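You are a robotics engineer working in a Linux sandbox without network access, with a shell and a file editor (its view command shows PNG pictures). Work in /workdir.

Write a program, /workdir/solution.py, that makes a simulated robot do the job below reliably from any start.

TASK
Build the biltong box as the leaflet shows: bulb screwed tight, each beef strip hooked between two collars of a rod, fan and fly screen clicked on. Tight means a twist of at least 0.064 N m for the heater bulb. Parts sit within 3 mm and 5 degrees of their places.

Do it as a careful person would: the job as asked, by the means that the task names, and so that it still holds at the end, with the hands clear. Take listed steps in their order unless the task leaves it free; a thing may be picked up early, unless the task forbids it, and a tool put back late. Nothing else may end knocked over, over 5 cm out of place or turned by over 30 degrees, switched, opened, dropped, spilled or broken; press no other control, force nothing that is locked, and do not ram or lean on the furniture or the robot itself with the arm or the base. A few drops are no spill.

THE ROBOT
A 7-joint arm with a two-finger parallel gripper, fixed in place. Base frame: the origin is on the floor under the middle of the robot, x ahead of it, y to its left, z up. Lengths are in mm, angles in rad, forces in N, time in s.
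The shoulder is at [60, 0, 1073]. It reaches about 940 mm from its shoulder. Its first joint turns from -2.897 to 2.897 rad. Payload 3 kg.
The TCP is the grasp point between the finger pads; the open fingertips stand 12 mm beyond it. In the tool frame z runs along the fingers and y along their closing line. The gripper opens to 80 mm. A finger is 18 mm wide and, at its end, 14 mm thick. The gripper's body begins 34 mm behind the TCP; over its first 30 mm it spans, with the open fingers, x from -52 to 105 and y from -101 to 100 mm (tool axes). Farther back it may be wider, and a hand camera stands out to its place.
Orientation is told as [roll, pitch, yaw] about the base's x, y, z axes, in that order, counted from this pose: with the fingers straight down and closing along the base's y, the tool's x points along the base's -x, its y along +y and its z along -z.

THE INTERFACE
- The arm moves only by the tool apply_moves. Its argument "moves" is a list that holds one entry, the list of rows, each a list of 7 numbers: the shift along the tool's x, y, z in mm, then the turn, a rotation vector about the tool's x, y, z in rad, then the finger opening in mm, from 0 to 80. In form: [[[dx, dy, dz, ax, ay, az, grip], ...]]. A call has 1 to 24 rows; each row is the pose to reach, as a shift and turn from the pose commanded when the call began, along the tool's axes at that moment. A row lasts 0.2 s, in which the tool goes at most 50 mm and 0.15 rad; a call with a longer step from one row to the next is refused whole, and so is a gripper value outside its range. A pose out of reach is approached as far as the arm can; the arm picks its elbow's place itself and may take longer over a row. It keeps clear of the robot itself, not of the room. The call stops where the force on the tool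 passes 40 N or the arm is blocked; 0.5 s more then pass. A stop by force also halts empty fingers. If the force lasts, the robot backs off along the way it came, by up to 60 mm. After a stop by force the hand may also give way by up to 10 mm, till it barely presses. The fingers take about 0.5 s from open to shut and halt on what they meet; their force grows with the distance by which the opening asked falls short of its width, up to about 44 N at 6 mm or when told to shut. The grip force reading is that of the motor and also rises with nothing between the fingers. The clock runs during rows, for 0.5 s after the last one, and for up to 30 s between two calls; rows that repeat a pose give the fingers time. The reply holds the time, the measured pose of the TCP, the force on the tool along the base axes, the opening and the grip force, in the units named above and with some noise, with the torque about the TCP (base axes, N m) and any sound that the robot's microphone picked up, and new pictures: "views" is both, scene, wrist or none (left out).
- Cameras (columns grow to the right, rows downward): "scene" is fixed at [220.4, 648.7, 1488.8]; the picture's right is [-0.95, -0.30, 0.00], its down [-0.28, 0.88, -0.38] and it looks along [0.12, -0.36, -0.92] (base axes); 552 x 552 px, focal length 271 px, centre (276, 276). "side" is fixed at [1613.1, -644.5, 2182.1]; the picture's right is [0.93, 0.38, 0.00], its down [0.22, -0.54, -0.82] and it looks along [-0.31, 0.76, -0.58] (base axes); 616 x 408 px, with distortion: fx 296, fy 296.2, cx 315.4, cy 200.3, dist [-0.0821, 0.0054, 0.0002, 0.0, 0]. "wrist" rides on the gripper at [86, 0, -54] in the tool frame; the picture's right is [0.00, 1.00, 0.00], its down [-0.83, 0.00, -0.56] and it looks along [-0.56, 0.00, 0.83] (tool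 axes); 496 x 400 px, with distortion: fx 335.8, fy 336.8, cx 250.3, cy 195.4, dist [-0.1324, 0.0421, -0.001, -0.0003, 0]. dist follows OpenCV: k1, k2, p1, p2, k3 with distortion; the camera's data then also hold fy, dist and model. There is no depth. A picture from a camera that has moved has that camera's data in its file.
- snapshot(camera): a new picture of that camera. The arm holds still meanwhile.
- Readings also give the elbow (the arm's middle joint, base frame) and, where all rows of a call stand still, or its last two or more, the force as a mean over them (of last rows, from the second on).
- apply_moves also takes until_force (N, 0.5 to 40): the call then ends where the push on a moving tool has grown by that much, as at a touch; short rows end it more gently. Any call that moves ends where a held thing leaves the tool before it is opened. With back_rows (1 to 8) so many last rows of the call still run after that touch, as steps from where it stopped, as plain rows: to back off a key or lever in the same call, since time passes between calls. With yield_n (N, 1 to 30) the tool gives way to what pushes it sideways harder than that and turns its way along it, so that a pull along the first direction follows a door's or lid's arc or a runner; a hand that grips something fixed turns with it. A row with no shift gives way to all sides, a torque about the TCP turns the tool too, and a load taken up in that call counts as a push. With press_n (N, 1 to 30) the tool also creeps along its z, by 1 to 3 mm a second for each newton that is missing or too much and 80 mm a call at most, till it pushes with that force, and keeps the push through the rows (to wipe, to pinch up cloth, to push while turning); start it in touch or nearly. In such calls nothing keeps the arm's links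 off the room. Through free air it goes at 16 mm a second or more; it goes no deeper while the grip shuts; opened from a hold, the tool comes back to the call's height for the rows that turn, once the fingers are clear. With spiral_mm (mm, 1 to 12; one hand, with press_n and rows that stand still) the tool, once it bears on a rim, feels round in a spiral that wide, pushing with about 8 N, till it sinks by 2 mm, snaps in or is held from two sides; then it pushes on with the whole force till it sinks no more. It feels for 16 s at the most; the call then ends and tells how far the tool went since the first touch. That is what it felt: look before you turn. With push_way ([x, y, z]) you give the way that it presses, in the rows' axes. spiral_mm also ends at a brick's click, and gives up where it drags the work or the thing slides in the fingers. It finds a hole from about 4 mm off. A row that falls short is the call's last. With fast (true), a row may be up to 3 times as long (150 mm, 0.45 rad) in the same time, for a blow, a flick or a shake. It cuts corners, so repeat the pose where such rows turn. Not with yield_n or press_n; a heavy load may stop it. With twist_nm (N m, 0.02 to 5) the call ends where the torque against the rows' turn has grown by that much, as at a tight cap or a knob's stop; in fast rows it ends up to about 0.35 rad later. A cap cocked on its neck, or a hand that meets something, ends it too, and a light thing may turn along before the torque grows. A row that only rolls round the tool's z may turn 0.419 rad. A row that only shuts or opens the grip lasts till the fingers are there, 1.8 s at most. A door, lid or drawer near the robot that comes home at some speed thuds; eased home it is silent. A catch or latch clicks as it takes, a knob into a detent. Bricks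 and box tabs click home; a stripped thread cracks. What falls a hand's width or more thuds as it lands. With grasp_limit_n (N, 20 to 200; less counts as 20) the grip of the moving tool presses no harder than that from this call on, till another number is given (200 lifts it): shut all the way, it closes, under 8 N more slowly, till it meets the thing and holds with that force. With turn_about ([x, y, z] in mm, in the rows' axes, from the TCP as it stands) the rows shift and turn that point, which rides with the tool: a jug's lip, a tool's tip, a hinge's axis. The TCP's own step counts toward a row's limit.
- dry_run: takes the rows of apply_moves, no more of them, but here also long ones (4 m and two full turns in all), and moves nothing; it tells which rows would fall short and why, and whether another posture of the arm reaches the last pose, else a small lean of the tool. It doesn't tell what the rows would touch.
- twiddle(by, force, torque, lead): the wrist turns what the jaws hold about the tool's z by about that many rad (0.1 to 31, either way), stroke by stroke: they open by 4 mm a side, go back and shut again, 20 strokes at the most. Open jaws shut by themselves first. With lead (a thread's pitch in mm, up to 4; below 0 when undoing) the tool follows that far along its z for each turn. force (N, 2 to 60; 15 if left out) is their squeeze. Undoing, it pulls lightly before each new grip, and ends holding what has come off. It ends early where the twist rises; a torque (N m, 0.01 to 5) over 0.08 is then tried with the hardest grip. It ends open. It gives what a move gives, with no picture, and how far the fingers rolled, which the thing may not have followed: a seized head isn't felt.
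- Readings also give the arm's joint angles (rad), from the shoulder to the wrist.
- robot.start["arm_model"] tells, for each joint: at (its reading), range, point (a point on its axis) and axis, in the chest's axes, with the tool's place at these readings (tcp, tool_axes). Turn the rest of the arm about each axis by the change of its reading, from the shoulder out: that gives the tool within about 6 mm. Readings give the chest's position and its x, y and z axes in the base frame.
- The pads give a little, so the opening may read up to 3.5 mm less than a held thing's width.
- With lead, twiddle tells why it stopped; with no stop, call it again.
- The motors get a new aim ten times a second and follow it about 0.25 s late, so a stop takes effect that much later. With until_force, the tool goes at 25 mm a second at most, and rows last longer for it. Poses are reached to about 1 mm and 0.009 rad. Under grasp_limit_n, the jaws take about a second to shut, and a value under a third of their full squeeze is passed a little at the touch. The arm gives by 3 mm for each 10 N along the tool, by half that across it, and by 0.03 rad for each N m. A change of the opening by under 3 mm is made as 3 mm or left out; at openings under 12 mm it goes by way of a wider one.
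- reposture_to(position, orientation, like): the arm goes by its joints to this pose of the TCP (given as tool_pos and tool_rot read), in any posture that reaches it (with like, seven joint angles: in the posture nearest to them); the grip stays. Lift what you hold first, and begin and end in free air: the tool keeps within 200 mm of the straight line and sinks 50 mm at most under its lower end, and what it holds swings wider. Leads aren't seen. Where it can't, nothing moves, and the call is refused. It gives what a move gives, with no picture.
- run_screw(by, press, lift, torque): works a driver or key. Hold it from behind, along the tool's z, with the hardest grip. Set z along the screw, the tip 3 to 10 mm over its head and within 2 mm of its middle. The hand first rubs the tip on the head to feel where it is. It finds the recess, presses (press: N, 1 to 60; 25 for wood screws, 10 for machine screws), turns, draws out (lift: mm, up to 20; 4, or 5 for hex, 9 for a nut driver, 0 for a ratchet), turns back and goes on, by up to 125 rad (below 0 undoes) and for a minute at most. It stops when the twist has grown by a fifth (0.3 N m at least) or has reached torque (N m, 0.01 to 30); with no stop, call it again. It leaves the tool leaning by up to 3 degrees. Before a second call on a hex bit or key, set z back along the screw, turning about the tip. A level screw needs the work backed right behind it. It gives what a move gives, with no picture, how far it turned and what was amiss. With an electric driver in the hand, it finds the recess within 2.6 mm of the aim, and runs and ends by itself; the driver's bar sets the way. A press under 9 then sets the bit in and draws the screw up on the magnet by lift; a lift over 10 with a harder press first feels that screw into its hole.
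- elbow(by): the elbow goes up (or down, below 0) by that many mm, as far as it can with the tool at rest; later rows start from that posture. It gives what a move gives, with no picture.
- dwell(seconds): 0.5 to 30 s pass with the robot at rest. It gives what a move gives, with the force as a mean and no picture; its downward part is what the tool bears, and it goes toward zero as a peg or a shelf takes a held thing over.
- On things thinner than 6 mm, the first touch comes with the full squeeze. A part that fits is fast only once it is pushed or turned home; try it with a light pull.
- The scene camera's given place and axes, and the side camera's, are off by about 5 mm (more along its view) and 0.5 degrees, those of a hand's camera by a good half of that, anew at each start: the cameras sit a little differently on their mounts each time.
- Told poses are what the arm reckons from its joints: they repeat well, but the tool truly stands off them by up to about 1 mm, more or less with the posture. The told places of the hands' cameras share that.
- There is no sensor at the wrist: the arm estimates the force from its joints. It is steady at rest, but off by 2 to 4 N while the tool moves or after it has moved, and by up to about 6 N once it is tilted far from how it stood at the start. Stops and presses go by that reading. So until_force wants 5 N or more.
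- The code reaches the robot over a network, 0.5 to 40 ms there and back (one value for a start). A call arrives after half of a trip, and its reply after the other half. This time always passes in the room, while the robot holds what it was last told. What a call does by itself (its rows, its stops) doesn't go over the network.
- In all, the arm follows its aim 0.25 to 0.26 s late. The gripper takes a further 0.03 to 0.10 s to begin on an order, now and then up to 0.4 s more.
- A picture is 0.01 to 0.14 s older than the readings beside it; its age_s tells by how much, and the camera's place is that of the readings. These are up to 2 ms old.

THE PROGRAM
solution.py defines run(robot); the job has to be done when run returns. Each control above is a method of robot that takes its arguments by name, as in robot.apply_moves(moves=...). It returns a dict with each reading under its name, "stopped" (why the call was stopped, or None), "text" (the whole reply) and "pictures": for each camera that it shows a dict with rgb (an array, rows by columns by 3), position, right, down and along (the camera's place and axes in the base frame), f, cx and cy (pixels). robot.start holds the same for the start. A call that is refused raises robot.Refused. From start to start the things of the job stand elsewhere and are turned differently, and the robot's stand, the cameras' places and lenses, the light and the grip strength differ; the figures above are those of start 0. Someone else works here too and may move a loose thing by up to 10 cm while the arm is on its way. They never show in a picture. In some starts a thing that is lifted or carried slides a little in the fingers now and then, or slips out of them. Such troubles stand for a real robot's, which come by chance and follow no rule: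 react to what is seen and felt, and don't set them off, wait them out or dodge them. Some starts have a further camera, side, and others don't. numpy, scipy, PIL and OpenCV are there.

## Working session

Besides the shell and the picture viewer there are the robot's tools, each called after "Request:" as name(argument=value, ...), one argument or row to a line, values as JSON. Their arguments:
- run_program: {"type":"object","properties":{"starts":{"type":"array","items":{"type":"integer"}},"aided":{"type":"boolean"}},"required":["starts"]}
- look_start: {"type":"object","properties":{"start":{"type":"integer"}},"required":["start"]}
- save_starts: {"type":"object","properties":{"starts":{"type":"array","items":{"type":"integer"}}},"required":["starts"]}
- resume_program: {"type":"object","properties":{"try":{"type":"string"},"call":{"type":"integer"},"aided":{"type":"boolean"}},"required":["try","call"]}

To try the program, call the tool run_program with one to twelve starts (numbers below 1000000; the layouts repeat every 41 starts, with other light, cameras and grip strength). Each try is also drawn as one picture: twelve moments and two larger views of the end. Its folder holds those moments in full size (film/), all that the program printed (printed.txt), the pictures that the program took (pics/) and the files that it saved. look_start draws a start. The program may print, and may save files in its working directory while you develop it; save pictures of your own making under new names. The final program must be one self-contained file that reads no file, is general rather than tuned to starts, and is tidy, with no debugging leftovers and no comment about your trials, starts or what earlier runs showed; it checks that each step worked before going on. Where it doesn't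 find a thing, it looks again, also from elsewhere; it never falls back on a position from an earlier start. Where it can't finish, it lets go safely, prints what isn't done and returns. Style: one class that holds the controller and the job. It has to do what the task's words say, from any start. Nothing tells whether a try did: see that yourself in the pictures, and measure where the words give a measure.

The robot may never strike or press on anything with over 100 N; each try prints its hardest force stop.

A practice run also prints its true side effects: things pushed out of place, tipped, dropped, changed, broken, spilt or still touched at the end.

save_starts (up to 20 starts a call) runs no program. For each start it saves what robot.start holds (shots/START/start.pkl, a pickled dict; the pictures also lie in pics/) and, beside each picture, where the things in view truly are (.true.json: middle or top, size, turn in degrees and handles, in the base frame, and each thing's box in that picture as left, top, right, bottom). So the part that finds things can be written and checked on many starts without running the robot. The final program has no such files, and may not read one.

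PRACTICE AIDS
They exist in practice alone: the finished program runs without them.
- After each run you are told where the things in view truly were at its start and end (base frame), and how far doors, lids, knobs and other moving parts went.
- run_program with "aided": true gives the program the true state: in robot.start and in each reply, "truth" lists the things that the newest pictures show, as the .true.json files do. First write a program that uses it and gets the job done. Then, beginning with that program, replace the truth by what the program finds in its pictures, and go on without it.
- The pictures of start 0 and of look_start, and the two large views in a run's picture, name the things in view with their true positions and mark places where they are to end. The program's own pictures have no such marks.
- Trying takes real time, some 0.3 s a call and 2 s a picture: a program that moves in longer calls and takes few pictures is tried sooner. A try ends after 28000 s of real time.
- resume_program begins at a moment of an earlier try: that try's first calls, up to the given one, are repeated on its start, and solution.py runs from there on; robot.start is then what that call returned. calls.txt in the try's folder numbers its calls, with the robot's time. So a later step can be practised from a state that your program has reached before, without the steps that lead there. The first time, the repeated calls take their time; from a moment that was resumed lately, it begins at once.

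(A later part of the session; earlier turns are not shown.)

```bash
cd /workdir && ls && cat build.sh && wc -l src/*.py dev.py && cat src/00_head.py src/10_geom.py src/20_models.py
```

```text
L
__pycache__
ba.py
base.py
build.sh
cal_005.npy
cal_006.npy
dev.py
dv.py
exp.py
fix006.npy
lay.py
lib.py
mont.py
off.py
pics
runs
shots
solution.py
src
start0
t1.py
t2.py
t3.py
t4.py
t5.py
t6.py
t7.py
tl.py
truth.py
v
#!/bin/bash
# build.sh [experiment.py]
cd /workdir
if [ -z "$1" ]; then cat src/*.py > solution.py; else cat src/*.py dev.py "$1" > solution.py; fi
cat src/*.py > lib.py
python3 -m py_compile solution.py
   31 src/00_head.py
  117 src/10_geom.py
  156 src/20_models.py
  176 src/30_arm.py
  230 src/40_eye.py
   98 src/45_room.py
  138 src/50_find.py
   85 src/60_hand.py
  238 src/70_job.py
    3 src/90_tmp.py
   53 dev.py
 1325 total
"""Builds the biltong box as its leaflet shows.

Every thing is found by matching a model of its edges to pictures of the wrist camera, which is
calibrated on the box frame first. Lengths are in mm, angles in rad; poses are 4 x 4 matrices.
"""
import itertools
import re

import cv2
import numpy as np
from scipy.spatial.transform import Rotation

X, Y, Z = np.eye(3)
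DEG = np.pi / 180
FINGERS_DOWN = np.diag([-1.0, 1.0, -1.0])

# The hand camera in the tool frame; the rows are the picture's right, down and along.
CAMERA_AT = np.array([86.5, 0.0, -54.0])
CAMERA_AXES = np.array([[0.0, 1.0, 0.0], [-0.8271, 0.0, -0.5621], [-0.5621, 0.0, 0.8271]])

# The arm: TCP to the wrist along the tool and across it, and the longest stretch from the shoulder.
WRIST_BACK, WRIST_ASIDE, STRETCH = 207.0, 88.0, 714.0
# The variances with which it reaches a place and an orientation.
SCATTER = np.diag(np.repeat([0.5, 0.005], 3) ** 2)

# Weights of red, green and blue in which a thing stands out from what lies round it.
BRIGHT, WHITE, WOOD = (0.3, 0.6, 0.1), (0.0, 0.3, 0.7), (0.7, 0.6, -0.3)
TEAL, SLATE = (-1.0, 0.7, 0.3), (-0.5, 0.0, 1.5)

ROD_HEIGHT = 17.6


class Trouble(Exception):
    """A step did not work out."""


def unit(v):
    return v / np.maximum(np.linalg.norm(v, axis=-1, keepdims=True), 1e-9)


def wrap(angle, period=2 * np.pi):
    return (angle + period / 2) % period - period / 2


def pose(at=(0, 0, 0), turn=(0, 0, 0)):
    """The pose with this place and this rotation vector or matrix."""
    result = np.eye(4)
    result[:3, :3] = turn if np.ndim(turn) == 2 else cv2.Rodrigues(np.array(turn, float))[0]
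    result[:3, 3] = at
    return result


def shift(x=0.0, y=0.0, z=0.0):
    return pose((x, y, z))


def spin(axis, angle, about=(0, 0, 0)):
    """A turn about the line through a point."""
    return pose(about) @ pose(turn=np.multiply(axis, angle)) @ pose(np.negative(about))


def hand(at, yaw=0.0):
    """The tool pose with the fingers straight down; the camera looks along yaw."""
    return pose(at, Z * yaw) @ pose(turn=FINGERS_DOWN)


def inverse(p):
    return np.linalg.inv(p)


def carry(p, points):
    return np.asarray(points, float) @ p[:3, :3].T + p[:3, 3]


def rotvec(p):
    return Rotation.from_matrix(p[:3, :3]).as_rotvec()


def yaw_of(p):
    return np.arctan2(p[1, 0], p[0, 0])


def between(a, b, share):
    step = inverse(a) @ b
    return a @ pose(step[:3, 3] * share, rotvec(step) * share)


def edge(a, b, out, face, sign=0, rim=False, step=5.0, radius=0.0):
    """Samples of a straight edge of a face: place, outward direction, face normal, radius, sign, rim.

    The sign is 1 where the face is brighter than what lies beyond the edge and -1 where it is darker.
    A rim counts only where it is the thing's outline.
    """
    a, b = np.array(a, float), np.array(b, float)
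    count = max(2, int(round(np.linalg.norm(b - a) / step)))
    places = a + np.outer((np.arange(count) + 0.5) / count, b - a)
    return np.c_[places, np.tile(np.r_[out, face, radius, sign, rim], (count, 1))]


def block(low, high, sign=0, step=5.0):
    """The outline of a box."""
    middle, half = np.add(low, high) / 2, np.subtract(high, low) / 2
    edges = []
    for (face, out, along), s, t in itertools.product(itertools.permutations((X, Y, Z)), (1, -1), (1, -1)):
        centre = middle + half * (s * face + t * out)
        edges.append(edge(centre - half * along, centre + half * along, t * out, s * face, sign, True, step))
    return np.vstack(edges)


def ring(centre, radius, sign=0, hole=False, rim=False, face=Z, step=2.5):
    """The outer edge of a disc, or the edge of a hole."""
    count = max(10, int(2 * np.pi * radius / step))
    angles = np.arange(count) * 2 * np.pi / count
    out = np.outer(np.cos(angles), Y) + np.outer(np.sin(angles), np.cross(face, Y))
    return np.c_[np.add(centre, radius * out), -out if hole else out,
                 np.tile(np.r_[face, 0.0, sign, rim], (count, 1))]


def barrel(a, b, radius, sign=0, step=3.0):
    """The two sides that a cylinder shows from wherever it is seen."""
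    axis = unit(np.subtract(b, a))
    return np.vstack([edge(a, b, axis, 0 * Z, sign, False, step, side * radius) for side in (1, -1)])


def cylinder(a, b, radius, sign=0):
    """The outline of a cylinder along x or z."""
    axis = unit(np.subtract(b, a))
    ends = np.vstack([ring(b, radius, sign, rim=True, face=axis), ring(a, radius, sign, rim=True, face=-axis)])
    return np.vstack([barrel(a, b, radius, sign), ends, ends[:, [0, 1, 2, 6, 7, 8, 3, 4, 5, 9, 10, 11]]])


def moved(p, samples):
    turn = p[:3, :3].T
    return np.c_[carry(p, samples[:, :3]), samples[:, 3:6] @ turn, samples[:, 6:9] @ turn, samples[:, 9:]]


def mirrored(*edges, axes=(0, 1)):
    samples = np.vstack(edges)
    for axis in axes:
        samples = np.vstack([samples, moved(np.diag(1.0 - 2 * np.eye(4)[axis]), samples)])
    return samples


def model(*edges, colour=BRIGHT, period=np.pi, solids=()):
    """A thing's edges, the turn after which it looks the same, and the boxes that hide edges."""
    return dict(edges=np.vstack(edges), colour=np.array(colour, np.float32), period=period,
                solids=np.array(solids, float).reshape(-1, 2, 3))



def only(samples, test):
    return samples[test(*samples[:, :3].T)]


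def frame_model():
    post = [only(block((88, 58, 24), (110, 80, 224), 1, 8),
                 lambda x, y, z: (z > 25) & ((z < 223) | (x > 109) | (y > 79)))]
    for s in (1, -1):
        x, y = 99 + 2.4 * s, 69 + 2.4 * s
        post += [edge((x, 58, 34), (x, 58, 224), -s * X, -Y, 1, step=12),
                 edge((88, y, 34), (88, y, 224), -s * Y, -X, 1, step=12),
                 edge((x, 59, 224), (x, 64, 224), -s * X, Z, 1, step=2),
                 edge((89, y, 224), (94, y, 224), -s * Y, Z, 1, step=2)]
    base = only(block((-110, -80, 4), (110, 80, 24), 1), lambda x, y, z: (z < 24) | (abs(x) < 87) | (abs(y) < 57))
    posts = [np.sort([(88 * s, 58 * t, 0), (110 * s, 80 * t, 224)], axis=0) for s in (1, -1) for t in (1, -1)]
    return model(mirrored(*post), base, ring((0, 0, 40), 13.2, 1, rim=True), ring((0, 0, 40), 7, 1, hole=True),
                 solids=posts)


def bulb_model():
    lower = ring((0, 0, 27.2), 12.5, 1, rim=True, face=-Z)
    return model(barrel((0, 0, 30), (0, 0, 44), 13.1, 1), ring((0, 0, 46.9), 12.4, 1, rim=True), lower,
                 lower[:, [0, 1, 2, 6, 7, 8, 3, 4, 5, 9, 10, 11]], colour=WHITE, period=0)


def plate_model():
    holes = mirrored(ring((68, 40, 3), 3.7, 1, hole=True))
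    return model(block((-83, -53, 0), (83, 53, 3), 1), holes, colour=WHITE,
                 solids=[(-3.3, -21, 3), (3.3, 21, 19)])


def rod_model():
    def part(start, end, radius, sign):
        return (barrel if sign > 0 else cylinder)((start, 0, ROD_HEIGHT), (end, 0, ROD_HEIGHT), radius, sign)

    return model(mirrored(part(0, 15, 5.85, 1), part(17, 31, 3.9, 1), part(38, 47, 3.9, 1), part(54, 101, 3.9, 1),
                          part(33, 35.7, 6.7, -1), part(49, 51.7, 6.7, -1), part(103.5, 111, 6.7, -1), axes=(0,)))


def lid_model():
    return model(block((-110, -80, 8), (110, 80, 18), 1), ring((0, 0, 28), 28.3, -1, rim=True),
                 ring((0, 0, 18), 28.3, -1), solids=[(-18, -18, 18), (18, 18, 28)])


def hook_model():
    return model(block((-3, -7, 132.7), (3, 7, 148), 1, 2), block((-3, 6.5, 108), (3, 9.7, 128), 1, 3),
                 colour=WHITE, period=2 * np.pi)


def top_face(low, high, sign=1, step=5.0):
    edges = block(low, high, sign, step)
    edges[:, 11] = 0
    return edges[edges[:, 8] == 1]


def stand_model():
    upright = only(block((111, -11.7, 12), (120, 11.7, 132.6), 1), lambda x, y, z: (z > 40) & (z < 132))
    return model(top_face((-120, -39.5, 0), (120, 39.5, 12)), barrel((-110, 0, 125), (110, 0, 125), 4, 0, 8),
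                 mirrored(upright, top_face((111, -11.7, 0), (120, 11.7, 132.6), step=2), axes=(0,)), colour=WOOD,
                 solids=[(111, -11.7, 12), (120, 11.7, 132.6), (-120, -11.7, 12), (-111, 11.7, 132.6)])


def panel_model(kind):
    if kind == "end":
        teeth = [block((start, -2, 211), (end, 2, 212), 1, 3) for start, end in ((7, 29), (43, 64.5))]
        sides = [edge((x, y, 176), (x, y, 207), way * X, y / 2 * Y, 0, True, 4)
                 for x, way in ((4.5, -1), (31.5, 1), (40.5, -1)) for y in (2, -2)]
        outline = only(block((-64.5, -2, 12), (64.5, 2, 212)), lambda x, y, z: (z > 50) & (z < 211))
        return model(mirrored(only(np.vstack(teeth), lambda x, y, z: z == 212), *sides, axes=(0,)), outline)
    outline = only(block((-94.5, -2, 12), (94.5, 2, 212), 1), lambda x, y, z: (z > 20) & ((z < 205) | (abs(x) < 89)))
    return model(outline, colour=WHITE)


SHAPES = dict(
    frame=frame_model(), bulb=bulb_model(), plate=plate_model(), rod=rod_model(), lid=lid_model(),
    hook=hook_model(), stand=stand_model(), end=panel_model("end"), white=panel_model("white"),
    clear=panel_model("clear"),
    fan=model(cylinder(0 * Z, 29.5 * Z, 24.1, 1), ring(29.5 * Z, 20.9, 1, hole=True), colour=SLATE, period=0),
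    screen=model(cylinder(0 * Z, 13.1 * Z, 26.8, 1), colour=TEAL, period=0))

# The share of a thing's edges that must be seen for it to count as found.
ENOUGH = dict(frame=0.55, bulb=0.75, plate=0.65, rod=0.65, lid=0.6, hook=0.5, stand=0.45, end=0.55, white=0.55,
              clear=0.4, fan=0.6, screen=0.66)

# The room that things take up, as boxes (low corner, high corner) in their own frames.
BULK = dict(
    frame=[((-110, -83, 0), (110, 80, 24)), *SHAPES["frame"]["solids"]],
    rack=[((-71, -85, 0), (71, 85, 12)), ((-95, 12, 12), (95, 68, 212)), ((-65, -68, 12), (65, 12, 212))],
    stand=[((-120, -40, 0), (120, 40, 12)), ((-120, -13, 0), (120, 13, 148))],
    cradle=[((-111, -50, 0), (111, 50, 25))], holder=[((-22, -22, 0), (22, 22, 17))],
    bulb=[((-13, -13, 0), (13, 13, 48))], plate=[((-83, -53, 0), (83, 53, 3)), ((-4, -21, 0), (4, 21, 19))],
    lid=[((-110, -80, 0), (110, 80, 18)), ((-28, -28, 0), (28, 28, 28))],
    fan=[((-24, -24, 0), (24, 24, 30))], screen=[((-27, -27, 0), (27, 27, 13))],
    end=[((-64.5, -2, 12), (64.5, 2, 212))], white=[((-94.5, -2, 12), (94.5, 2, 212))],
    clear=[((-94.5, -2, 12), (94.5, 2, 212))], rod=[((-111, -7, 11), (111, 7, 24))],
    hook=[((-3, -10, 100), (3, 10, 148)), ((-13, -6, 28), (13, 6, 105))])

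# How far a held thing may have shifted along and turned about the tool's axes.
SLIDES = dict.fromkeys(("bulb", "plate", "rod", "hook", "lid", "fan", "screen"), (3, 0.3, 3, 0.003, 0.05, 0.003))


def skin(low, high, step=14.0):
    """Points all over the surface of a box."""
    axes = [np.linspace(a, b, int((b - a) / step) + 2) for a, b in zip(low, high)]
    grid = np.stack(np.meshgrid(*axes), axis=-1).reshape(-1, 3)
    return grid[np.any((grid == low) | (grid == high), axis=1)]


# The hand without its fingers in the tool frame, and the wrist's housing with its axis along z.
HAND = np.vstack([skin((-20, -102, -64), (20, 102, -34)), skin((-32, -102, -126), (32, 102, -64)),
                  skin((-53, -35, -160), (-32, 35, -58)), skin((32, -46, -160), (46, 46, -90)),
                  skin((46, -46, -100), (108, 46, -44)), skin((46, -30, -160), (90, 30, -100))])
HOUSING = np.vstack([ring(along * Z, 50 if along < 120 else 38, step=14)[:, :3] for along in range(-56, 131, 15)])

# The height from which a thing is let down to its seat, where that is far.
ENTRIES = dict(end=205, white=205, clear=205, hook=130)
HOLDERS = dict(bulb="holder", rod="cradle", hook="stand", end="rack", white="rack", clear="rack")

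# Each panel's kind, its slot in the rack and its side of the frame; where the rods and the strips go.
PANELS = [("end", -60, pose((99, 0, 12), Z * np.pi / 2)), ("end", -20, pose((-99, 0, 12), Z * np.pi / 2)),
          ("white", 60, shift(0, 69, 12)), ("clear", 20, shift(0, -69, 12))]
ROD_SEATS = [shift(0, y, 191.7 - ROD_HEIGHT) for y in (36, 0, -36)]
STRIP_SEATS = [pose((x, y, 66.6), Z * np.pi) for y in (36, 0, -36) for x in (42.3, -42.3)]


def either_way(seat):
    return [seat, seat @ spin(Z, np.pi)]


def round_grasps(height, count=8):
    return [(0.0, hand(height * Z, 2 * np.pi * k / count)) for k in range(count)]


def panel_grasps(kind):
    """Grasps along a panel's top edge, upright or leaning along it, with their costs."""
    offsets = (0, 18, 52) if kind == "end" else (0, 35, 66)
    return [(0.08 * offset + 0.5 * lean, pose((side * offset, 0, 203), Y * side * lean * DEG) @ hand(0 * Z, yaw))
            for offset, lean, side, yaw in itertools.product(offsets, range(0, 33, 8), (1, -1), (0, np.pi))
            if side > 0 or offset or lean]


GRASPS = dict(
    bulb=round_grasps(47), lid=round_grasps(31.5, 12), fan=round_grasps(25), screen=round_grasps(14),
    end=panel_grasps("end"), white=panel_grasps("white"), clear=panel_grasps("clear"),
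    plate=[(0.4 * abs(lean), hand((17.5 + 0.08 * abs(lean)) * Z, side * np.pi / 2) @ spin(Y, lean * DEG))
           for side in (1, -1) for lean in range(-32, 33, 8)],
    rod=[(0.3 * abs(roll) + 0.15 * abs(offset), pose((offset, 0, ROD_HEIGHT), X * roll * DEG) @ hand(5 * Z, yaw))
         for offset in (0, 66, -66) for roll in range(-24, 25, 6) for yaw in (0, np.pi)],
    hook=[(0.6 * abs(lean), hand((147 + 0.06 * abs(lean)) * Z, yaw) @ spin(Y, lean * DEG))
          for yaw in (0, np.pi) for lean in range(-24, 25, 8)])

# The opening with which the fingers come to a thing, and the thing's least and greatest width.
JAWS = dict(bulb=(44, 26, 26), plate=(22, 8, 8), end=(18, 6, 4), white=(18, 6, 4), clear=(18, 6, 4), rod=(19, 7.8, 11.7),
            hook=(24, 14, 14), lid=(72, 56.6, 56.6), fan=(66, 48.2, 48.2), screen=(72, 53.6, 53.6))
```

```bash
cd /workdir && cat src/30_arm.py src/40_eye.py
```

```text
class BiltongBox:
    """The controller and the job."""

    def __init__(self, robot):
        self.robot = robot
        self.reply = robot.start
        self.grip = 80.0
        self.resync()
        arm, chest = robot.start["arm_model"], np.array(robot.start["chest position"])
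        self.joint_zero, self.joint_range = np.array(arm["at"]), np.array(arm["range"])
        self.joint_points, self.joint_axes = arm["point"] + chest, unit(np.array(arm["axis"]))
        self.tool_zero = pose(arm["tcp"] + chest, np.transpose(arm["tool_axes"]))
        self.shoulder = self.joint_points[1]
        self.table = 740.0
        self.camera_fix = np.zeros(6)
        self.ceiling = 250.0
        self.place, self.shapes, self.bulk = {}, dict(SHAPES), dict(BULK)
        self.load, self.held = None, np.eye(4)
        self.spare_rods = []

    # ------------------------------------------------------------------ the arm

    @property
    def tool(self):
        turn = Rotation.from_euler("xyz", self.reply["tool_rot"]).as_matrix()
        return pose(self.reply["tool_pos"], turn @ FINGERS_DOWN)

    @property
    def force(self):
        return np.array(self.reply["contact_force"])

    def azimuth(self, point):
        return np.arctan2(*(point[:3] - self.shoulder)[1::-1])

    def stretch(self, tools):
        """How far the wrist is from the shoulder at these tool poses."""
        tools = np.asarray(tools)
        along = tools[..., :3, 2]
        wrist = tools[..., :3, 3] - WRIST_BACK * along - self.shoulder
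        height = np.sum(wrist * along, axis=-1)
        return np.hypot(height, np.sqrt(np.sum(wrist ** 2, axis=-1) - height ** 2) - WRIST_ASIDE)

    def twist(self, tool):
        """The hand's turn from the arm's plane, and its lean as a rotation vector."""
        axis = np.cross(-Z, tool[:3, 2])
        lean = unit(axis) * np.arctan2(np.linalg.norm(axis), -tool[2, 2])
        upright = pose(turn=-lean) @ tool @ pose(turn=FINGERS_DOWN)
        return wrap(yaw_of(upright) - self.azimuth(tool[:3, 3]) - 45 * DEG) + 45 * DEG, lean

    def links(self, joints):
        """A point on each joint's axis, the axes and the tool's pose at these joint angles."""
        chain, points, axes = np.eye(4), [], []
        for point, axis, angle in zip(self.joint_points, self.joint_axes, joints - self.joint_zero):
            points.append(carry(chain, point))
            axes.append(chain[:3, :3] @ axis)
            chain = chain @ spin(axis, angle, point)
        return np.array(points), np.array(axes), chain @ self.tool_zero

    def joints_for(self, tool, joints=None):
        """Joint angles that reach a pose, near the given ones or else with the elbow up; or None."""
        if joints is None:
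            joints = [self.azimuth(tool[:3, 3]), 0.3, 0.0, 1.6, 0.0, 1.2, -self.twist(tool)[0]]
        low, high = self.joint_range[:, 0] + 0.12, self.joint_range[:, 1] - 0.12
        low[3] = 0.55
        for _ in range(60):
            points, axes, now = self.links(np.array(joints))
            miss = np.r_[tool[:3, 3] - now[:3, 3], 200 * rotvec(tool @ inverse(now))]
            if np.linalg.norm(miss) < 0.5:
                return np.array(joints)
            slope = np.c_[np.cross(axes, now[:3, 3] - points), 200 * axes].T
            change = slope.T @ np.linalg.solve(slope @ slope.T + 50 * np.eye(6), miss)
            joints = np.clip(joints + change * min(1.0, 0.3 / np.abs(change).max()), low, high)
        return None

    def reaches(self, *tools):
        return all(self.stretch(t) <= STRETCH and abs(self.azimuth(t[:3, 3])) < 100 * DEG
                   and self.joints_for(t) is not None for t in tools)

    def line(self, start, end, step=45.0, turn=0.13):
        way = inverse(start) @ end
        count = int(max(np.linalg.norm(way[:3, 3]) / step, np.linalg.norm(rotvec(way)) / turn)) + 1
        return [between(start, end, (i + 1) / count) for i in range(count)]

    def resync(self):
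        """Takes the measured pose for the commanded one."""
        self.aim, self.doubt = self.tool, 4 * SCATTER

    def track(self, aim):
        """Follows the commanded pose, which the arm does not tell, with a Kalman filter on the measured one."""
        lever = np.eye(6)
        lever[:3, 3:] = np.cross(np.eye(3), (aim - self.aim)[:3, 3]).T
        self.aim, self.doubt = aim, lever @ self.doubt @ lever.T + SCATTER * np.repeat([0.1, 0.005], 3)
        if np.linalg.norm(self.force) < 5 and not self.reply["stopped"]:
            gain = self.doubt @ np.linalg.inv(self.doubt + SCATTER)
            change = gain @ np.r_[(self.tool - aim)[:3, 3], rotvec(self.tool @ inverse(aim))]
            self.aim = pose(change[:3]) @ spin(change[3:], 1.0, aim[:3, 3]) @ aim
            self.doubt = self.doubt - gain @ self.doubt

    def move(self, *tools, step=45.0, **options):
        """Goes in straight lines through these poses. False if the arm stopped before the last."""
        path = [self.aim]
        for tool in tools:
            path += self.line(path[-1], tool, step)
        for first in range(1, len(path), 21):
            batch = [self.aim] + self.line(self.aim, path[first], 49.0, 0.145) + path[first + 1:first + 21]
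            steps = [inverse(self.aim) @ tool for tool in batch[1:]]
            rows = [[*map(float, np.r_[s[:3, 3], rotvec(s)]), float(self.grip)] for s in steps]
            self.reply = self.robot.apply_moves(moves=[rows], **options)
            self.note_reply()
            touch = re.search(r"row (\d+): the force on the tool changed", self.reply["stopped"] or "")
            if touch:
                start, end = batch[int(touch[1]) - 1:int(touch[1]) + 1]
                way = (end - start)[:3, 3]
                self.track(between(start, end, np.clip((self.tool - start)[:3, 3] @ way / (way @ way + 1e-6), -1, 2)))
                return False
            miss = inverse(self.tool) @ batch[-1]
            give = 6 + 0.4 * np.linalg.norm(self.force)
            if self.reply["stopped"] or np.linalg.norm(miss[:3, 3]) > give or np.linalg.norm(rotvec(miss)) > 0.1:
                self.resync()
                return False
            self.track(batch[-1])
        return True

    def go(self, *tools, **options):
        if not self.move(*tools, **options):
            raise Trouble(f"the arm was held up: {self.reply['stopped'] or 'it fell short'}")

    def feel(self, tool, force=10.0, step=10.0):
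        """Goes slowly to a pose. False if it touched something on the way."""
        return self.move(tool, step=step, until_force=force)

    def jaws(self, opening, **options):
        """Opens or shuts the fingers and tells the opening reached."""
        self.grip = opening
        self.move(self.aim, self.aim, **options)
        return self.reply["opening"]

    def arc(self, start, end):
        """Poses from one to the other round the robot's stand, the hand turning as its joint allows."""
        ends = []
        for tool in (start, end):
            twist, lean = self.twist(tool)
            ends.append(np.r_[np.linalg.norm(tool[:2, 3] - self.shoulder[:2]), self.azimuth(tool[:3, 3]),
                              tool[2, 3], twist, lean])
        way = ends[1] - ends[0]
        length = np.linalg.norm([way[0], way[1] * max(ends[0][0], ends[1][0]), way[2]])
        count = int(max(length / 45, (abs(way[1] + way[3]) + np.linalg.norm(way[4:])) / 0.13)) + 1
        path = []
        for share in (np.arange(count) + 1) / count:
            radius, azimuth, height, twist, *lean = ends[0] + way * share
            at = [*(self.shoulder[:2] + radius * np.array([np.cos(azimuth), np.sin(azimuth)])), height]
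            path.append(pose(at, lean) @ hand(0 * Z, azimuth + twist))
        return path

    def within_reach(self, tool):
        """The pose, drawn toward the robot as far as the arm needs."""
        inward = unit((self.shoulder - tool[:3, 3]) * [1, 1, 0])
        for _ in range(200):
            if self.stretch(tool) <= STRETCH:
                break
            tool = pose(2 * inward) @ tool
        return tool

    def raised(self, tool):
        """The pose, lifted till the hand and its load are above everything on the table."""
        points = [HAND[::5], [(0, -54, 12), (0, 54, 12)]]
        points += [carry(self.held, skin(*box, 500)) for box in self.bulk.get(self.load, [])]
        lowest = carry(tool, np.vstack(points))[:, 2].min()
        return self.within_reach(shift(z=max(0.0, self.table + self.ceiling - lowest)) @ tool)

    def travel(self, tool):
        """Rises till it is clear of everything, crosses over and comes down."""
        up, over = self.raised(self.aim), self.raised(tool)
        path = self.line(self.aim, up) + [self.raised(p) for p in self.arc(up, over)] + self.line(over, tool)
        self.go(*map(self.within_reach, path[:-1]), tool)
    # ------------------------------------------------------------------ the camera

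    def picture(self):
        """Takes a picture with the hand camera; the fingers and what they hold are masked out."""
        self.move(self.aim, self.aim)
        view = self.view_of(self.robot.snapshot(camera="wrist")["pictures"]["wrist"], self.reply["opening"])
        if self.load in SLIDES:
            self.measure_load(view)
        for low, high in self.bulk.get(self.load, []):
            self.blind(view, carry(view["tool"] @ self.held, skin(np.subtract(low, 1.5), np.add(high, 1.5), 25)))
        return view

    def measure_load(self, view):
        """Measures how the held thing sits in the fingers."""
        where = view["tool"] @ self.held
        shape = dict(self.shapes[self.load], edges=self.shapes[self.load]["edges"] * (np.arange(12) != 10))
        found, share = self.fit(shape, where, [view], SLIDES[self.load], 12, pivot=inverse(self.held))
        self.trace("held", self.load, share, inverse(where) @ found)

    def view_of(self, shot, opening):
        left, _, right = np.linalg.svd(np.array([shot["right"], shot["down"], shot["along"]]).T)
        view = dict(rgb=shot["rgb"].astype(np.float32), told=pose(shot["position"], left @ right),
                    focal=np.array([shot["f"], shot.get("fy", shot["f"])]),
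                    centre=np.array([shot["cx"], shot["cy"]]), dist=np.array(shot.get("dist", np.zeros(5))))
        view["tool"] = view["told"] @ inverse(pose(CAMERA_AT, CAMERA_AXES.T))
        view["free"] = np.ones(view["rgb"].shape[:2], np.uint8)
        for side in (1, -1):
            corners = [(x, side * (opening / 2 + y), z) for x in (-13, 13)
                       for y, z in ((-3, 15), (17, 15), (-3, -16), (34, -16))]
            self.blind(view, carry(view["tool"], corners))
        return view

    def blind(self, view, corners):
        """Marks what a convex body with these corners hides in a picture."""
        pixels = self.project(view, corners, np.zeros(6), everywhere=True)
        cv2.fillConvexPoly(view["free"], cv2.convexHull(np.clip(pixels, -3000, 3000).astype(np.int32)), 0)

    def eye(self, view, fix=None):
        fix = self.camera_fix if fix is None else fix
        return view["told"] @ pose(fix[:3], fix[3:] / 300)

    def project(self, view, points, fix=None, everywhere=False):
        """The pixels of these points; those far outside the picture come out as NaN."""
        local = carry(inverse(self.eye(view, fix)), points)
        flat = local[..., :2] / np.maximum(local[..., 2:], 1.0)
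        square = np.sum(flat ** 2, axis=-1, keepdims=True)
        if not everywhere:
            flat = np.where(square < 1.4, flat, np.nan)
        k1, k2, p1, p2 = view["dist"][:4]
        square = np.minimum(square, 1.4)
        x, y = flat[..., :1], flat[..., 1:]
        skew = np.concatenate([2 * p1 * x * y + p2 * (square + 2 * x * x),
                               2 * p2 * x * y + p1 * (square + 2 * y * y)], axis=-1)
        return (flat * (1 + k1 * square + k2 * square ** 2) + skew) * view["focal"] + view["centre"]

    def sample(self, image, pixels, mode=cv2.INTER_LINEAR):
        grid = np.nan_to_num(pixels, nan=-9.0).astype(np.float32)
        flat = grid if grid.ndim == 3 else grid.reshape(1, -1, 2)
        values = cv2.remap(image, flat, None, mode, borderMode=cv2.BORDER_CONSTANT, borderValue=0)
        return values.reshape(grid.shape[:-1] + image.shape[2:])

    def viewpoint(self, target, distance, heading, slope):
        """A reachable tool pose from which the camera looks at a point, down by about that slope."""
        level = np.array([np.cos(heading), np.sin(heading), 0.0])
        at = target - distance * (np.cos(slope) * level - np.sin(slope) * Z)
        radial = unit((target - self.shoulder) * [1, 1, 0])
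        sense = -1.0 if np.linalg.norm(target[:2] - self.shoulder[:2]) > 480 else 1.0
        past = spin(X, -20 * DEG * (self.load == "plate"))
        for _ in range(40):
            along = unit(target - at)
            down = unit(np.cross(along, np.cross(Z, level)))
            tool = pose(at, np.c_[np.cross(down, along), down, along]) @ past @ inverse(pose(CAMERA_AT, CAMERA_AXES.T))
            if self.raised(tool)[2, 3] > tool[2, 3]:
                at = at + 10 * Z
            elif self.reaches(tool):
                return tool
            else:
                at = at + 12 * sense * radial
        return None

    def look(self, target, distance, heading, slope=60 * DEG):
        """A list with one picture of a point, or an empty one if no such view can be reached."""
        tool = self.viewpoint(np.array(target, float), distance, heading, slope)
        if tool is None:
            return []
        self.travel(tool)
        return [self.picture()]

    # ------------------------------------------------------------------ matching models to pictures

    def visible_edges(self, shape, where, view):
        """The model's samples that a picture shows: places and outward steps in its frame, and signs."""
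        edges = shape["edges"]
        eye = carry(inverse(where), self.eye(view)[:3, 3])
        points, out, faces, radius, signs = edges[:, :3], edges[:, 3:6], edges[:, 6:9], edges[:, 9:10], edges[:, 10]
        sight = unit(eye - points)
        aside = unit(np.cross(out, sight))
        along = np.where(radius != 0, out, np.cross(faces, out))
        out = np.where(radius != 0, aside * np.sign(radius), out)
        points = points + aside * radius
        seen = (radius[:, 0] != 0) | (np.sum(faces * sight, axis=1) > 0.08)
        seen &= (edges[:, 11] == 0) | (np.sum(out * sight, axis=1) < 0.02)
        seen &= np.abs(np.sum(along * sight, axis=1)) < 0.97
        with np.errstate(divide="ignore", invalid="ignore"):
            for low, high in shape["solids"]:
                near, far = (low + 0.3 - points) / sight, (high - 0.3 - points) / sight
                enter, leave = np.minimum(near, far).max(axis=1), np.maximum(near, far).min(axis=1)
                seen &= ~((enter < leave) & (leave > 0))
        pixels = self.project(view, carry(where, points))
        size = np.array(view["free"].shape[::-1])
        seen &= np.all((pixels > 4) & (pixels < size - 5), axis=1)
        seen &= self.sample(view["free"], pixels, cv2.INTER_NEAREST) > 0
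        return points[seen], out[seen], along[seen], signs[seen]

    def match_edges(self, shape, where, view, reach):
        """For each visible sample the nearest clear edge in the picture, within reach pixels."""
        points, out, along, signs = self.visible_edges(shape, where, view)
        if len(points) == 0:
            return None
        pixels, ahead, beyond = (self.project(view, carry(where, points + d)) for d in (0, 0.1 * along, 0.1 * out))
        tangent = unit(ahead - pixels)
        normal = tangent[:, ::-1] * [1, -1]
        normal *= np.sign(np.sum(normal * (beyond - pixels), axis=1, keepdims=True))
        offsets = np.arange(-np.ceil(reach) - 1.5, np.ceil(reach) + 1.6, 0.5)
        line = pixels[:, None] + offsets[:, None] * normal[:, None]
        profile = sum(self.sample(view["rgb"], line + s * tangent[:, None], cv2.INTER_CUBIC) for s in (-1, 0, 1)) / 3
        level = (profile[:, :-3] + profile[:, 3:]).mean(axis=2) / 2
        drop = (profile[:, :-3] + profile[:, 1:-2] - profile[:, 2:-1] - profile[:, 3:]) / 2
        offsets = offsets[:-3] + 0.75
        strength = np.where(signs[:, None] == 0, np.sqrt(np.mean(drop ** 2, axis=2)),
                            signs[:, None] * (drop @ shape["colour"]))
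        before, peak, after = strength[:, :-2], strength[:, 1:-1], strength[:, 2:]
        contrast = peak / (level[:, 1:-1] + 40)
        worth = np.where((peak >= before) & (peak > after) & (contrast > 0.045), np.sqrt(np.abs(contrast)), 0)
        worth = worth * np.exp(-0.5 * (offsets[1:-1] / reach) ** 2)
        rows, best = np.arange(len(points)), worth.argmax(axis=1)
        before, peak, after = before[rows, best], peak[rows, best], after[rows, best]
        offset = offsets[1:-1][best] + 0.25 * (before - after) / np.minimum(before - 2 * peak + after, -1e-6)
        weight = np.where(worth[rows, best] > 0, np.minimum(contrast[rows, best] / 0.2, 1.0), 0.0)
        offset = np.where(weight > 0, offset, 0.0)
        scale = view["focal"][0] / np.linalg.norm(carry(where, points) - view["told"][:3, 3], axis=1)
        return dict(view=view, points=points, normal=normal, weight=weight, slack=np.maximum(0.9, 0.7 * scale),
                    goal=np.sum(pixels * normal, axis=1) + offset)

    def fit(self, shape, where, views, free=(30, 30, 0.5, 0, 0, 0.5), reach=6.0, calibrate=False, pivot=np.eye(4)):
        """Moves a model onto its edges in the pictures.

        free tells how far it may be expected to shift along and turn about the axes of the pivot,
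        a frame of its own.
        Returns its pose and the share of its visible edges that were found.
        """
        spread = np.r_[free, np.array([2.0, 2.0, 3.0, 2.0, 2.0, 2.0]) * calibrate]
        active = np.flatnonzero(spread)
        state = np.zeros(12)

        def posed(s):
            return where @ pivot @ pose(s[:3], s[3:6]) @ inverse(pivot)

        def misses(s, matches):
            p, fix = posed(s), self.camera_fix + s[6:]
            return np.nan_to_num(np.concatenate([
                np.sum(self.project(m["view"], carry(p, m["points"]), fix) * m["normal"], axis=1) - m["goal"]
                for m in matches]), nan=99.0)

        for width in np.r_[np.geomspace(reach, 1.5, 5), 1.5]:
            matches = [m for m in (self.match_edges(shape, posed(state), view, width) for view in views) if m]
            if not matches:
                return where, 0.0
            trust = np.concatenate([m["weight"] for m in matches])
            for _ in range(2):
                miss = misses(state, matches)
                slope = np.array([(misses(state + 1e-3 * spread * np.eye(12)[i], matches) - miss) / 1e-3
                                  for i in active]).T
                weight = trust / (1 + (miss / (0.35 * width)) ** 2) ** 2
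                prior = np.r_[state[:6], self.camera_fix][active] / spread[active]
                state[active] -= spread[active] * np.linalg.solve(
                    slope.T * weight @ slope + np.eye(len(active)), slope.T @ (weight * miss) + prior)
                self.camera_fix = self.camera_fix + state[6:]
                state[6:] = 0
        found = (np.abs(misses(state, matches)) < np.concatenate([m["slack"] for m in matches])) & (trust > 0)
        return posed(state), found.sum() / max(len(found), min(120, 0.2 * len(shape["edges"])))

    def candidates(self, shape, views, centre, radius, yaw=None, count=4, cell=2.5):
        """The poses on the table round a point at which the model's level edges match best."""
        edges = shape["edges"].copy()
        lying = (edges[:, 9] != 0) & (edges[:, 5] == 0)
        edges[lying, 3:6] = np.cross(edges[lying, 3:6], Z) * np.sign(edges[lying, 9:10])
        edges[lying, :3] += edges[lying, 3:6] * np.abs(edges[lying, 9:10])
        edges = edges[(lying | (edges[:, 8] > 0.999)) & (edges[:, 10] != 0)]
        border = int(np.abs(np.hypot(edges[:, 0], edges[:, 1])).max() / cell) + 2
        size = 2 * int(radius / cell) + 1
        axis = (np.arange(size + 2 * border) - size // 2 - border) * cell
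        floor = np.stack(np.meshgrid(axis + centre[0], axis + centre[1], [self.table]), axis=-1)[:, :, 0]
        layers = []
        for height in np.unique(edges[:, 2]):
            field, cover = np.zeros(floor.shape[:2] + (2,), np.float32), np.zeros(floor.shape[:2], np.float32)
            for view in views:
                pixels = self.project(view, floor + height * Z)
                seen = cv2.erode(self.sample(view["free"], pixels, cv2.INTER_NEAREST), np.ones((5, 5), np.uint8))
                flat = cv2.GaussianBlur(self.sample(view["rgb"] @ shape["colour"], pixels), (0, 0), 0.6)
                rise = np.dstack([cv2.Sobel(flat, cv2.CV_32F, 1, 0), cv2.Sobel(flat, cv2.CV_32F, 0, 1)])
                field += rise * (seen / (np.linalg.norm(rise, axis=2) + 60))[..., None]
                cover += seen
            field = cv2.GaussianBlur(field / (cover + 0.3)[..., None], (0, 0), 0.7)
            layer = edges[edges[:, 2] == height]
            layers.append((field[..., 0].copy(), field[..., 1].copy(), layer[::len(edges) // 150 + 1]))
        pitch = 1.5 / border
        if shape["period"] == 0:
            yaws = [0.0]
        elif yaw is None:
            yaws = np.arange(0, shape["period"], pitch)
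        else:
            yaws = yaw + np.arange(-0.3, 0.3, pitch)
        best, best_yaw = np.full((size, size), -np.inf, np.float32), np.zeros((size, size))
        for angle in yaws:
            turn, score = pose(turn=Z * angle), np.zeros((size, size), np.float32)
            for rise_x, rise_y, layer in layers:
                cells = np.round(carry(turn, layer[:, :3])[:, :2] / cell).astype(int) + border
                for (i, j), (u, v, _) in zip(cells, -layer[:, 10:11] * carry(turn, layer[:, 3:6])):
                    score = cv2.scaleAdd(rise_x[j:j + size, i:i + size], u, score)
                    score = cv2.scaleAdd(rise_y[j:j + size, i:i + size], v, score)
            best_yaw[score > best] = angle
            best = np.maximum(best, score)
        found = []
        for _ in range(count):
            j, i = np.unravel_index(best.argmax(), best.shape)
            found.append(pose(floor[j + border, i + border], Z * best_yaw[j, i]))
            cv2.circle(best, (int(i), int(j)), 5, -1e9, -1)
        return found
```

```bash
cd /workdir && cat src/45_room.py src/50_find.py
```

```text
    # ------------------------------------------------------------------ keeping clear

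    def gap(self, points, without=()):
        """How near these points come to the things on the table."""
        least = np.inf
        for name, where in self.place.items():
            if name not in without:
                local = carry(inverse(where), points)
                for low, high in self.bulk[name]:
                    beyond = np.maximum(low - local, local - high)
                    apart = np.linalg.norm(np.maximum(beyond, 0), axis=1) + np.minimum(beyond.max(axis=1), 0)
                    least = min(least, apart.min())
        return least

    def clearance(self, tool, opening, without=()):
        """How far the hand and the wrist stay from other things at a pose; -100 if it is out of reach."""
        joints = self.joints_for(tool) if self.stretch(tool) <= STRETCH else None
        if joints is None:
            return -100.0
        points, axes, _ = self.links(joints)
        housing = carry(pose(points[5], np.c_[axes[4], np.cross(axes[5], axes[4]), axes[5]]), HOUSING)
        forearm = [point - back * axes[4] for point in housing[::3] if (point - points[5]) @ axes[5] > 40
                   for back in (40, 80)]
        fingers = [(x, side * (opening / 2 + y), z) for x in (-9.5, 9.5) for side in (1, -1)
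                   for y, z in ((0, 12), (14, 12), (15, 0), (16, -10), (20, -17), (24, -24), (28, -30))]
        body = carry(tool, HAND)
        return min(self.gap(body), body[:, 2].min() - self.table, self.gap(carry(tool, fingers), without),
                   self.gap(np.vstack([housing, forearm])) - 8)

    def strain(self, tool, opening, without=(), rise=0.0):
        """How cramped and twisted the arm is at a pose; inf where it won't do or can't rise from there."""
        twist = self.twist(tool)[0]
        if self.stretch(shift(z=rise) @ tool) > STRETCH or not -1.9 < twist < 3.4:
            return np.inf
        room = self.clearance(tool, opening, without)
        return max(0.0, 20 - room) ** 2 / 12 + 1.5 * abs(twist) if room > 1 else np.inf

    def cheapest(self, options, strain):
        """Of the (cost, pose) options the one with the least sum of cost and strain, and that sum."""
        least, best = np.inf, None
        for cost, option in sorted(options, key=lambda pair: pair[0]):
            if cost < least and cost + (extra := strain(option)) < least:
                least, best = cost + extra, option
        return least, best

    def best_grasp(self, name, where, grasps, opening):
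        return self.cheapest(grasps, lambda g: self.strain(where @ g, opening, (name, HOLDERS.get(name)), 33))

    def best_seat(self, name, seats, grasp, opening):
        frame = self.place["frame"]
        return self.cheapest([(0.0, seat) for seat in seats],
                             lambda seat: self.strain(frame @ seat @ grasp, opening, (), ENTRIES.get(name, 0)))

    def seated(self, name, grasps, seats, opening):
        """The grasps, with the strain at the thing's seat added to their costs."""
        return [(cost + self.best_seat(name, seats, grasp, opening)[0], grasp) for cost, grasp in grasps]

    def choose(self, name, where, grasps, opening):
        cost, grasp = self.best_grasp(name, where, grasps, opening)
        if grasp is None:
            raise Trouble(f"there is no room to take hold of the {name}")
        self.trace("chose", name, cost, grasp)
        return grasp

    def plan_shove(self, name, trouble, sideways=(0,)):
        """Poses through which to slide a holder a little way, so that the trouble ahead is least."""
        start = self.place[name]
        outline = np.vstack([skin(low, np.minimum(high, [np.inf, np.inf, 30])) for low, high in self.bulk[name]])
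        margin = min(4.0, self.gap(carry(start, outline), (name, "rod")))

        def cost(way):
            self.place[name] = way[-1]
            poses = [between(a, b, share) for a, b in zip([start] + way, way) for share in (0.5, 1)]
            if min(self.gap(carry(p, outline), (name, "rod")) for p in poses) < margin:
                return np.inf
            return trouble(way[-1])

        ways = [(0.0, [start])]
        for x, y, turn in itertools.product(sideways, np.arange(-42, 43, 10.5), range(-24, 25, 8)):
            if np.hypot(x, y) <= 42:
                ways.append((10 + 0.3 * np.hypot(x, y) + 0.4 * abs(turn),
                             [start @ shift(x, y), start @ pose((x, y, 0), Z * turn * DEG)]))
        least, best = self.cheapest(ways, cost)
        self.place[name] = start
        self.trace("shove", name, least, best and inverse(start) @ best[-1])
        return best if best and len(best) > 1 else []

    def shove(self, name, way):
        """Slides a holder by the part that stands in it, which is in the hand."""
        if way:
            fixed = inverse(self.place[name]) @ self.aim
            path = [self.aim]
            for where in way:
                path += self.line(path[-1], where @ fixed, 4.0, 0.03)
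            self.move(*path[1:], until_force=25)
            self.st("shoved")
            self.place[name] = self.aim @ inverse(fixed)

    # ------------------------------------------------------------------ finding things

    def polar(self, azimuth, radius, height=0.0):
        return np.r_[self.shoulder[:2] + radius * np.array([np.cos(azimuth), np.sin(azimuth)]), self.table + height]

    def refit(self, name, where, views, reach=6.0, free=None):
        """The pose of a thing near where it was thought to be, or None if the pictures don't show it there."""
        shape = self.shapes[name]
        free = (30, 30, 0, 0, 0, 0.5 * (shape["period"] > 0)) if free is None else free
        found, share = self.fit(shape, where, views, free, reach)
        self.trace(name, share, found)
        return found if share >= ENOUGH[name] else None

    def spot(self, name, views, centre, radius, count=4):
        """All poses round a point at which the pictures show a thing of this kind, the best first."""
        found = []
        for guess in self.candidates(self.shapes[name], views, centre, radius, count=count, cell=5 if name == "frame" else 2.5):
            where = self.refit(name, guess, views, 4.0)
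            if where is not None and all(np.linalg.norm((where - other)[:3, 3]) > 20 for other in found):
                found.append(where)
        return found

    def find_frame(self):
        """Sweeps the table for the frame, calibrates the camera on it and tells its front from its back."""
        first, views = self.azimuth(self.tool[:3, 3]), []
        for turn, radius in ((0, 600), (30, 600), (-30, 600), (60, 600), (-60, 600), (0, 760), (0, 430), (-95, 600)):
            azimuth = np.clip(first + turn * DEG, -85 * DEG, 85 * DEG)
            views += self.look(self.polar(azimuth, radius), 660, azimuth, 68 * DEG)
            found = self.spot("frame", views[-2:], self.polar(azimuth, radius), 480)
            if found:
                break
        else:
            raise Trouble("the frame was not found")
        where, close = found[0], []
        middle = carry(where, 112 * Z)
        for heading, distance, slope in ((0, 400, 50), (0, 360, 80), (85, 360, 72), (170, 380, 75), (-80, 360, 72),
                                         (-40, 380, 55)):
            close += self.look(middle, distance, self.azimuth(middle) + heading * DEG, slope * DEG)
        where = self.fit(self.shapes["frame"], where, close, reach=8)[0]
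        for _ in range(2):
            where, share = self.fit(self.shapes["frame"], where, close, (30, 30, 0.3, 0, 0, 0.5), 5, calibrate=True)
        if share < ENOUGH["frame"]:
            raise Trouble("the camera could not be calibrated on the frame")
        self.place["frame"] = where
        return views + close

    def redness(self, where, views):
        """How clearly the pictures show the red switch where a frame with this pose would have it."""
        patch = carry(where, [(x, -83, z) for x in (64, 67, 70, 73, 76) for z in (9, 12, 15)])
        best = 0.0
        for view in views:
            red, green, _ = np.median(self.sample(view["rgb"], self.project(view, patch)), axis=0)
            best = max(best, (red - green) / (red + green + 30))
        return best

    def face_front(self, views):
        """Turns the frame's pose so that its -y side is the one with the switch."""
        where = self.place["frame"]
        both = where, where @ spin(Z, np.pi)
        for side in (None, *both):
            if side is not None:
                switch = carry(side, (70, -83, 10))
                views = views + self.look(switch, 330, yaw_of(side) + 90 * DEG, 60 * DEG)
            reds = [self.redness(p, views) for p in both]
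            self.trace("red", reds)
            if max(reds) > 0.55 and min(reds) < max(reds) - 0.12:
                self.place["frame"] = both[int(np.argmax(reds))]
                return
        raise Trouble("the front of the frame was not found")

    def overview(self, shift_by=0.0):
        """Pictures of the table round the frame."""
        middle = self.place["frame"][:3, 3]
        radius, views = np.linalg.norm((middle - self.shoulder)[:2]), []
        for turn, farther in ((-32, -20), (-18, -110), (0, -130), (30, -40), (20, 120)):
            azimuth = min(self.azimuth(middle) + (turn + shift_by) * DEG, 88 * DEG)
            views += self.look(self.polar(azimuth, radius + farther, 40), 470, azimuth, 66 * DEG)
        return views

    def note(self, name, found):
        """Keeps the place of a thing, or of the holder that it tells."""
        where = found[0]
        if name in ("white", "stand"):
            outward = Y if name == "white" else X
            where = where @ spin(Z, np.pi * (where[:3, :3] @ outward @ (where[:3, 3] - self.shoulder) < 0))
        if name == "white":
            name, where = "rack", where @ shift(y=-60)
        if name == "bulb":
            self.place["holder"] = where
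        if name == "rod":
            cradle = self.place["cradle"] = pose(np.mean(found, axis=0)[:3, 3], where[:3, :3])
            found = sorted(found, key=lambda rod: -np.linalg.norm((rod - self.place["frame"])[:3, 3]))
            where, *others = found
            self.spare_rods = [inverse(cradle) @ rod for rod in others]
        self.place[name] = where

    def survey(self):
        views = self.find_frame()
        self.face_front(views)
        views = views[:-6] + self.overview()
        for name in ("bulb", "plate", "white", "rod", "stand", "lid", "fan", "screen"):
            found = self.spot(name, views, self.place["frame"][:3, 3], 480)
            if found:
                self.note(name, found)

    def search(self, name):
        """Looks for a thing round its last place, then all over the table."""
        last = self.place.get(name)
        plans = [(0, 0), (0, 14)] if last is None else [(1, 0), (1, 50), (0, 0), (0, 14)]
        for nearby, turn in plans:
            centre = (last if nearby else self.place["frame"])[:3, 3]
            if nearby:
                views = self.look(centre, 420, self.azimuth(centre) + turn * DEG, 72 * DEG)
            else:
                views = self.overview(turn)
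            found = self.spot(name, views, centre, 170 if nearby else 520)
            if found:
                if name == "frame":
                    found[0] = found[0] @ spin(Z, np.pi * (found[0][:3, 0] @ last[:3, 0] < 0))
                return self.note(name, found)
        raise Trouble(f"the {name} was not found")

    def locate(self, name, heading, back=60.0, height=330.0):
        """Looks down on a thing with the hand upright, and gives its pose."""
        for _ in range(4):
            if name not in self.place:
                self.search(name)
            where = self.place[name]
            self.travel(self.raised(hand(carry(where, height * Z), heading) @ shift(x=back)))
            seen = self.refit(name, where, [self.picture()], 8)
            if seen is None:
                self.search(name)
                continue
            self.place[name] = seen
            if np.linalg.norm((seen - where)[:3, 3]) < 6:
                return seen
        raise Trouble(f"the {name} could not be located")
```

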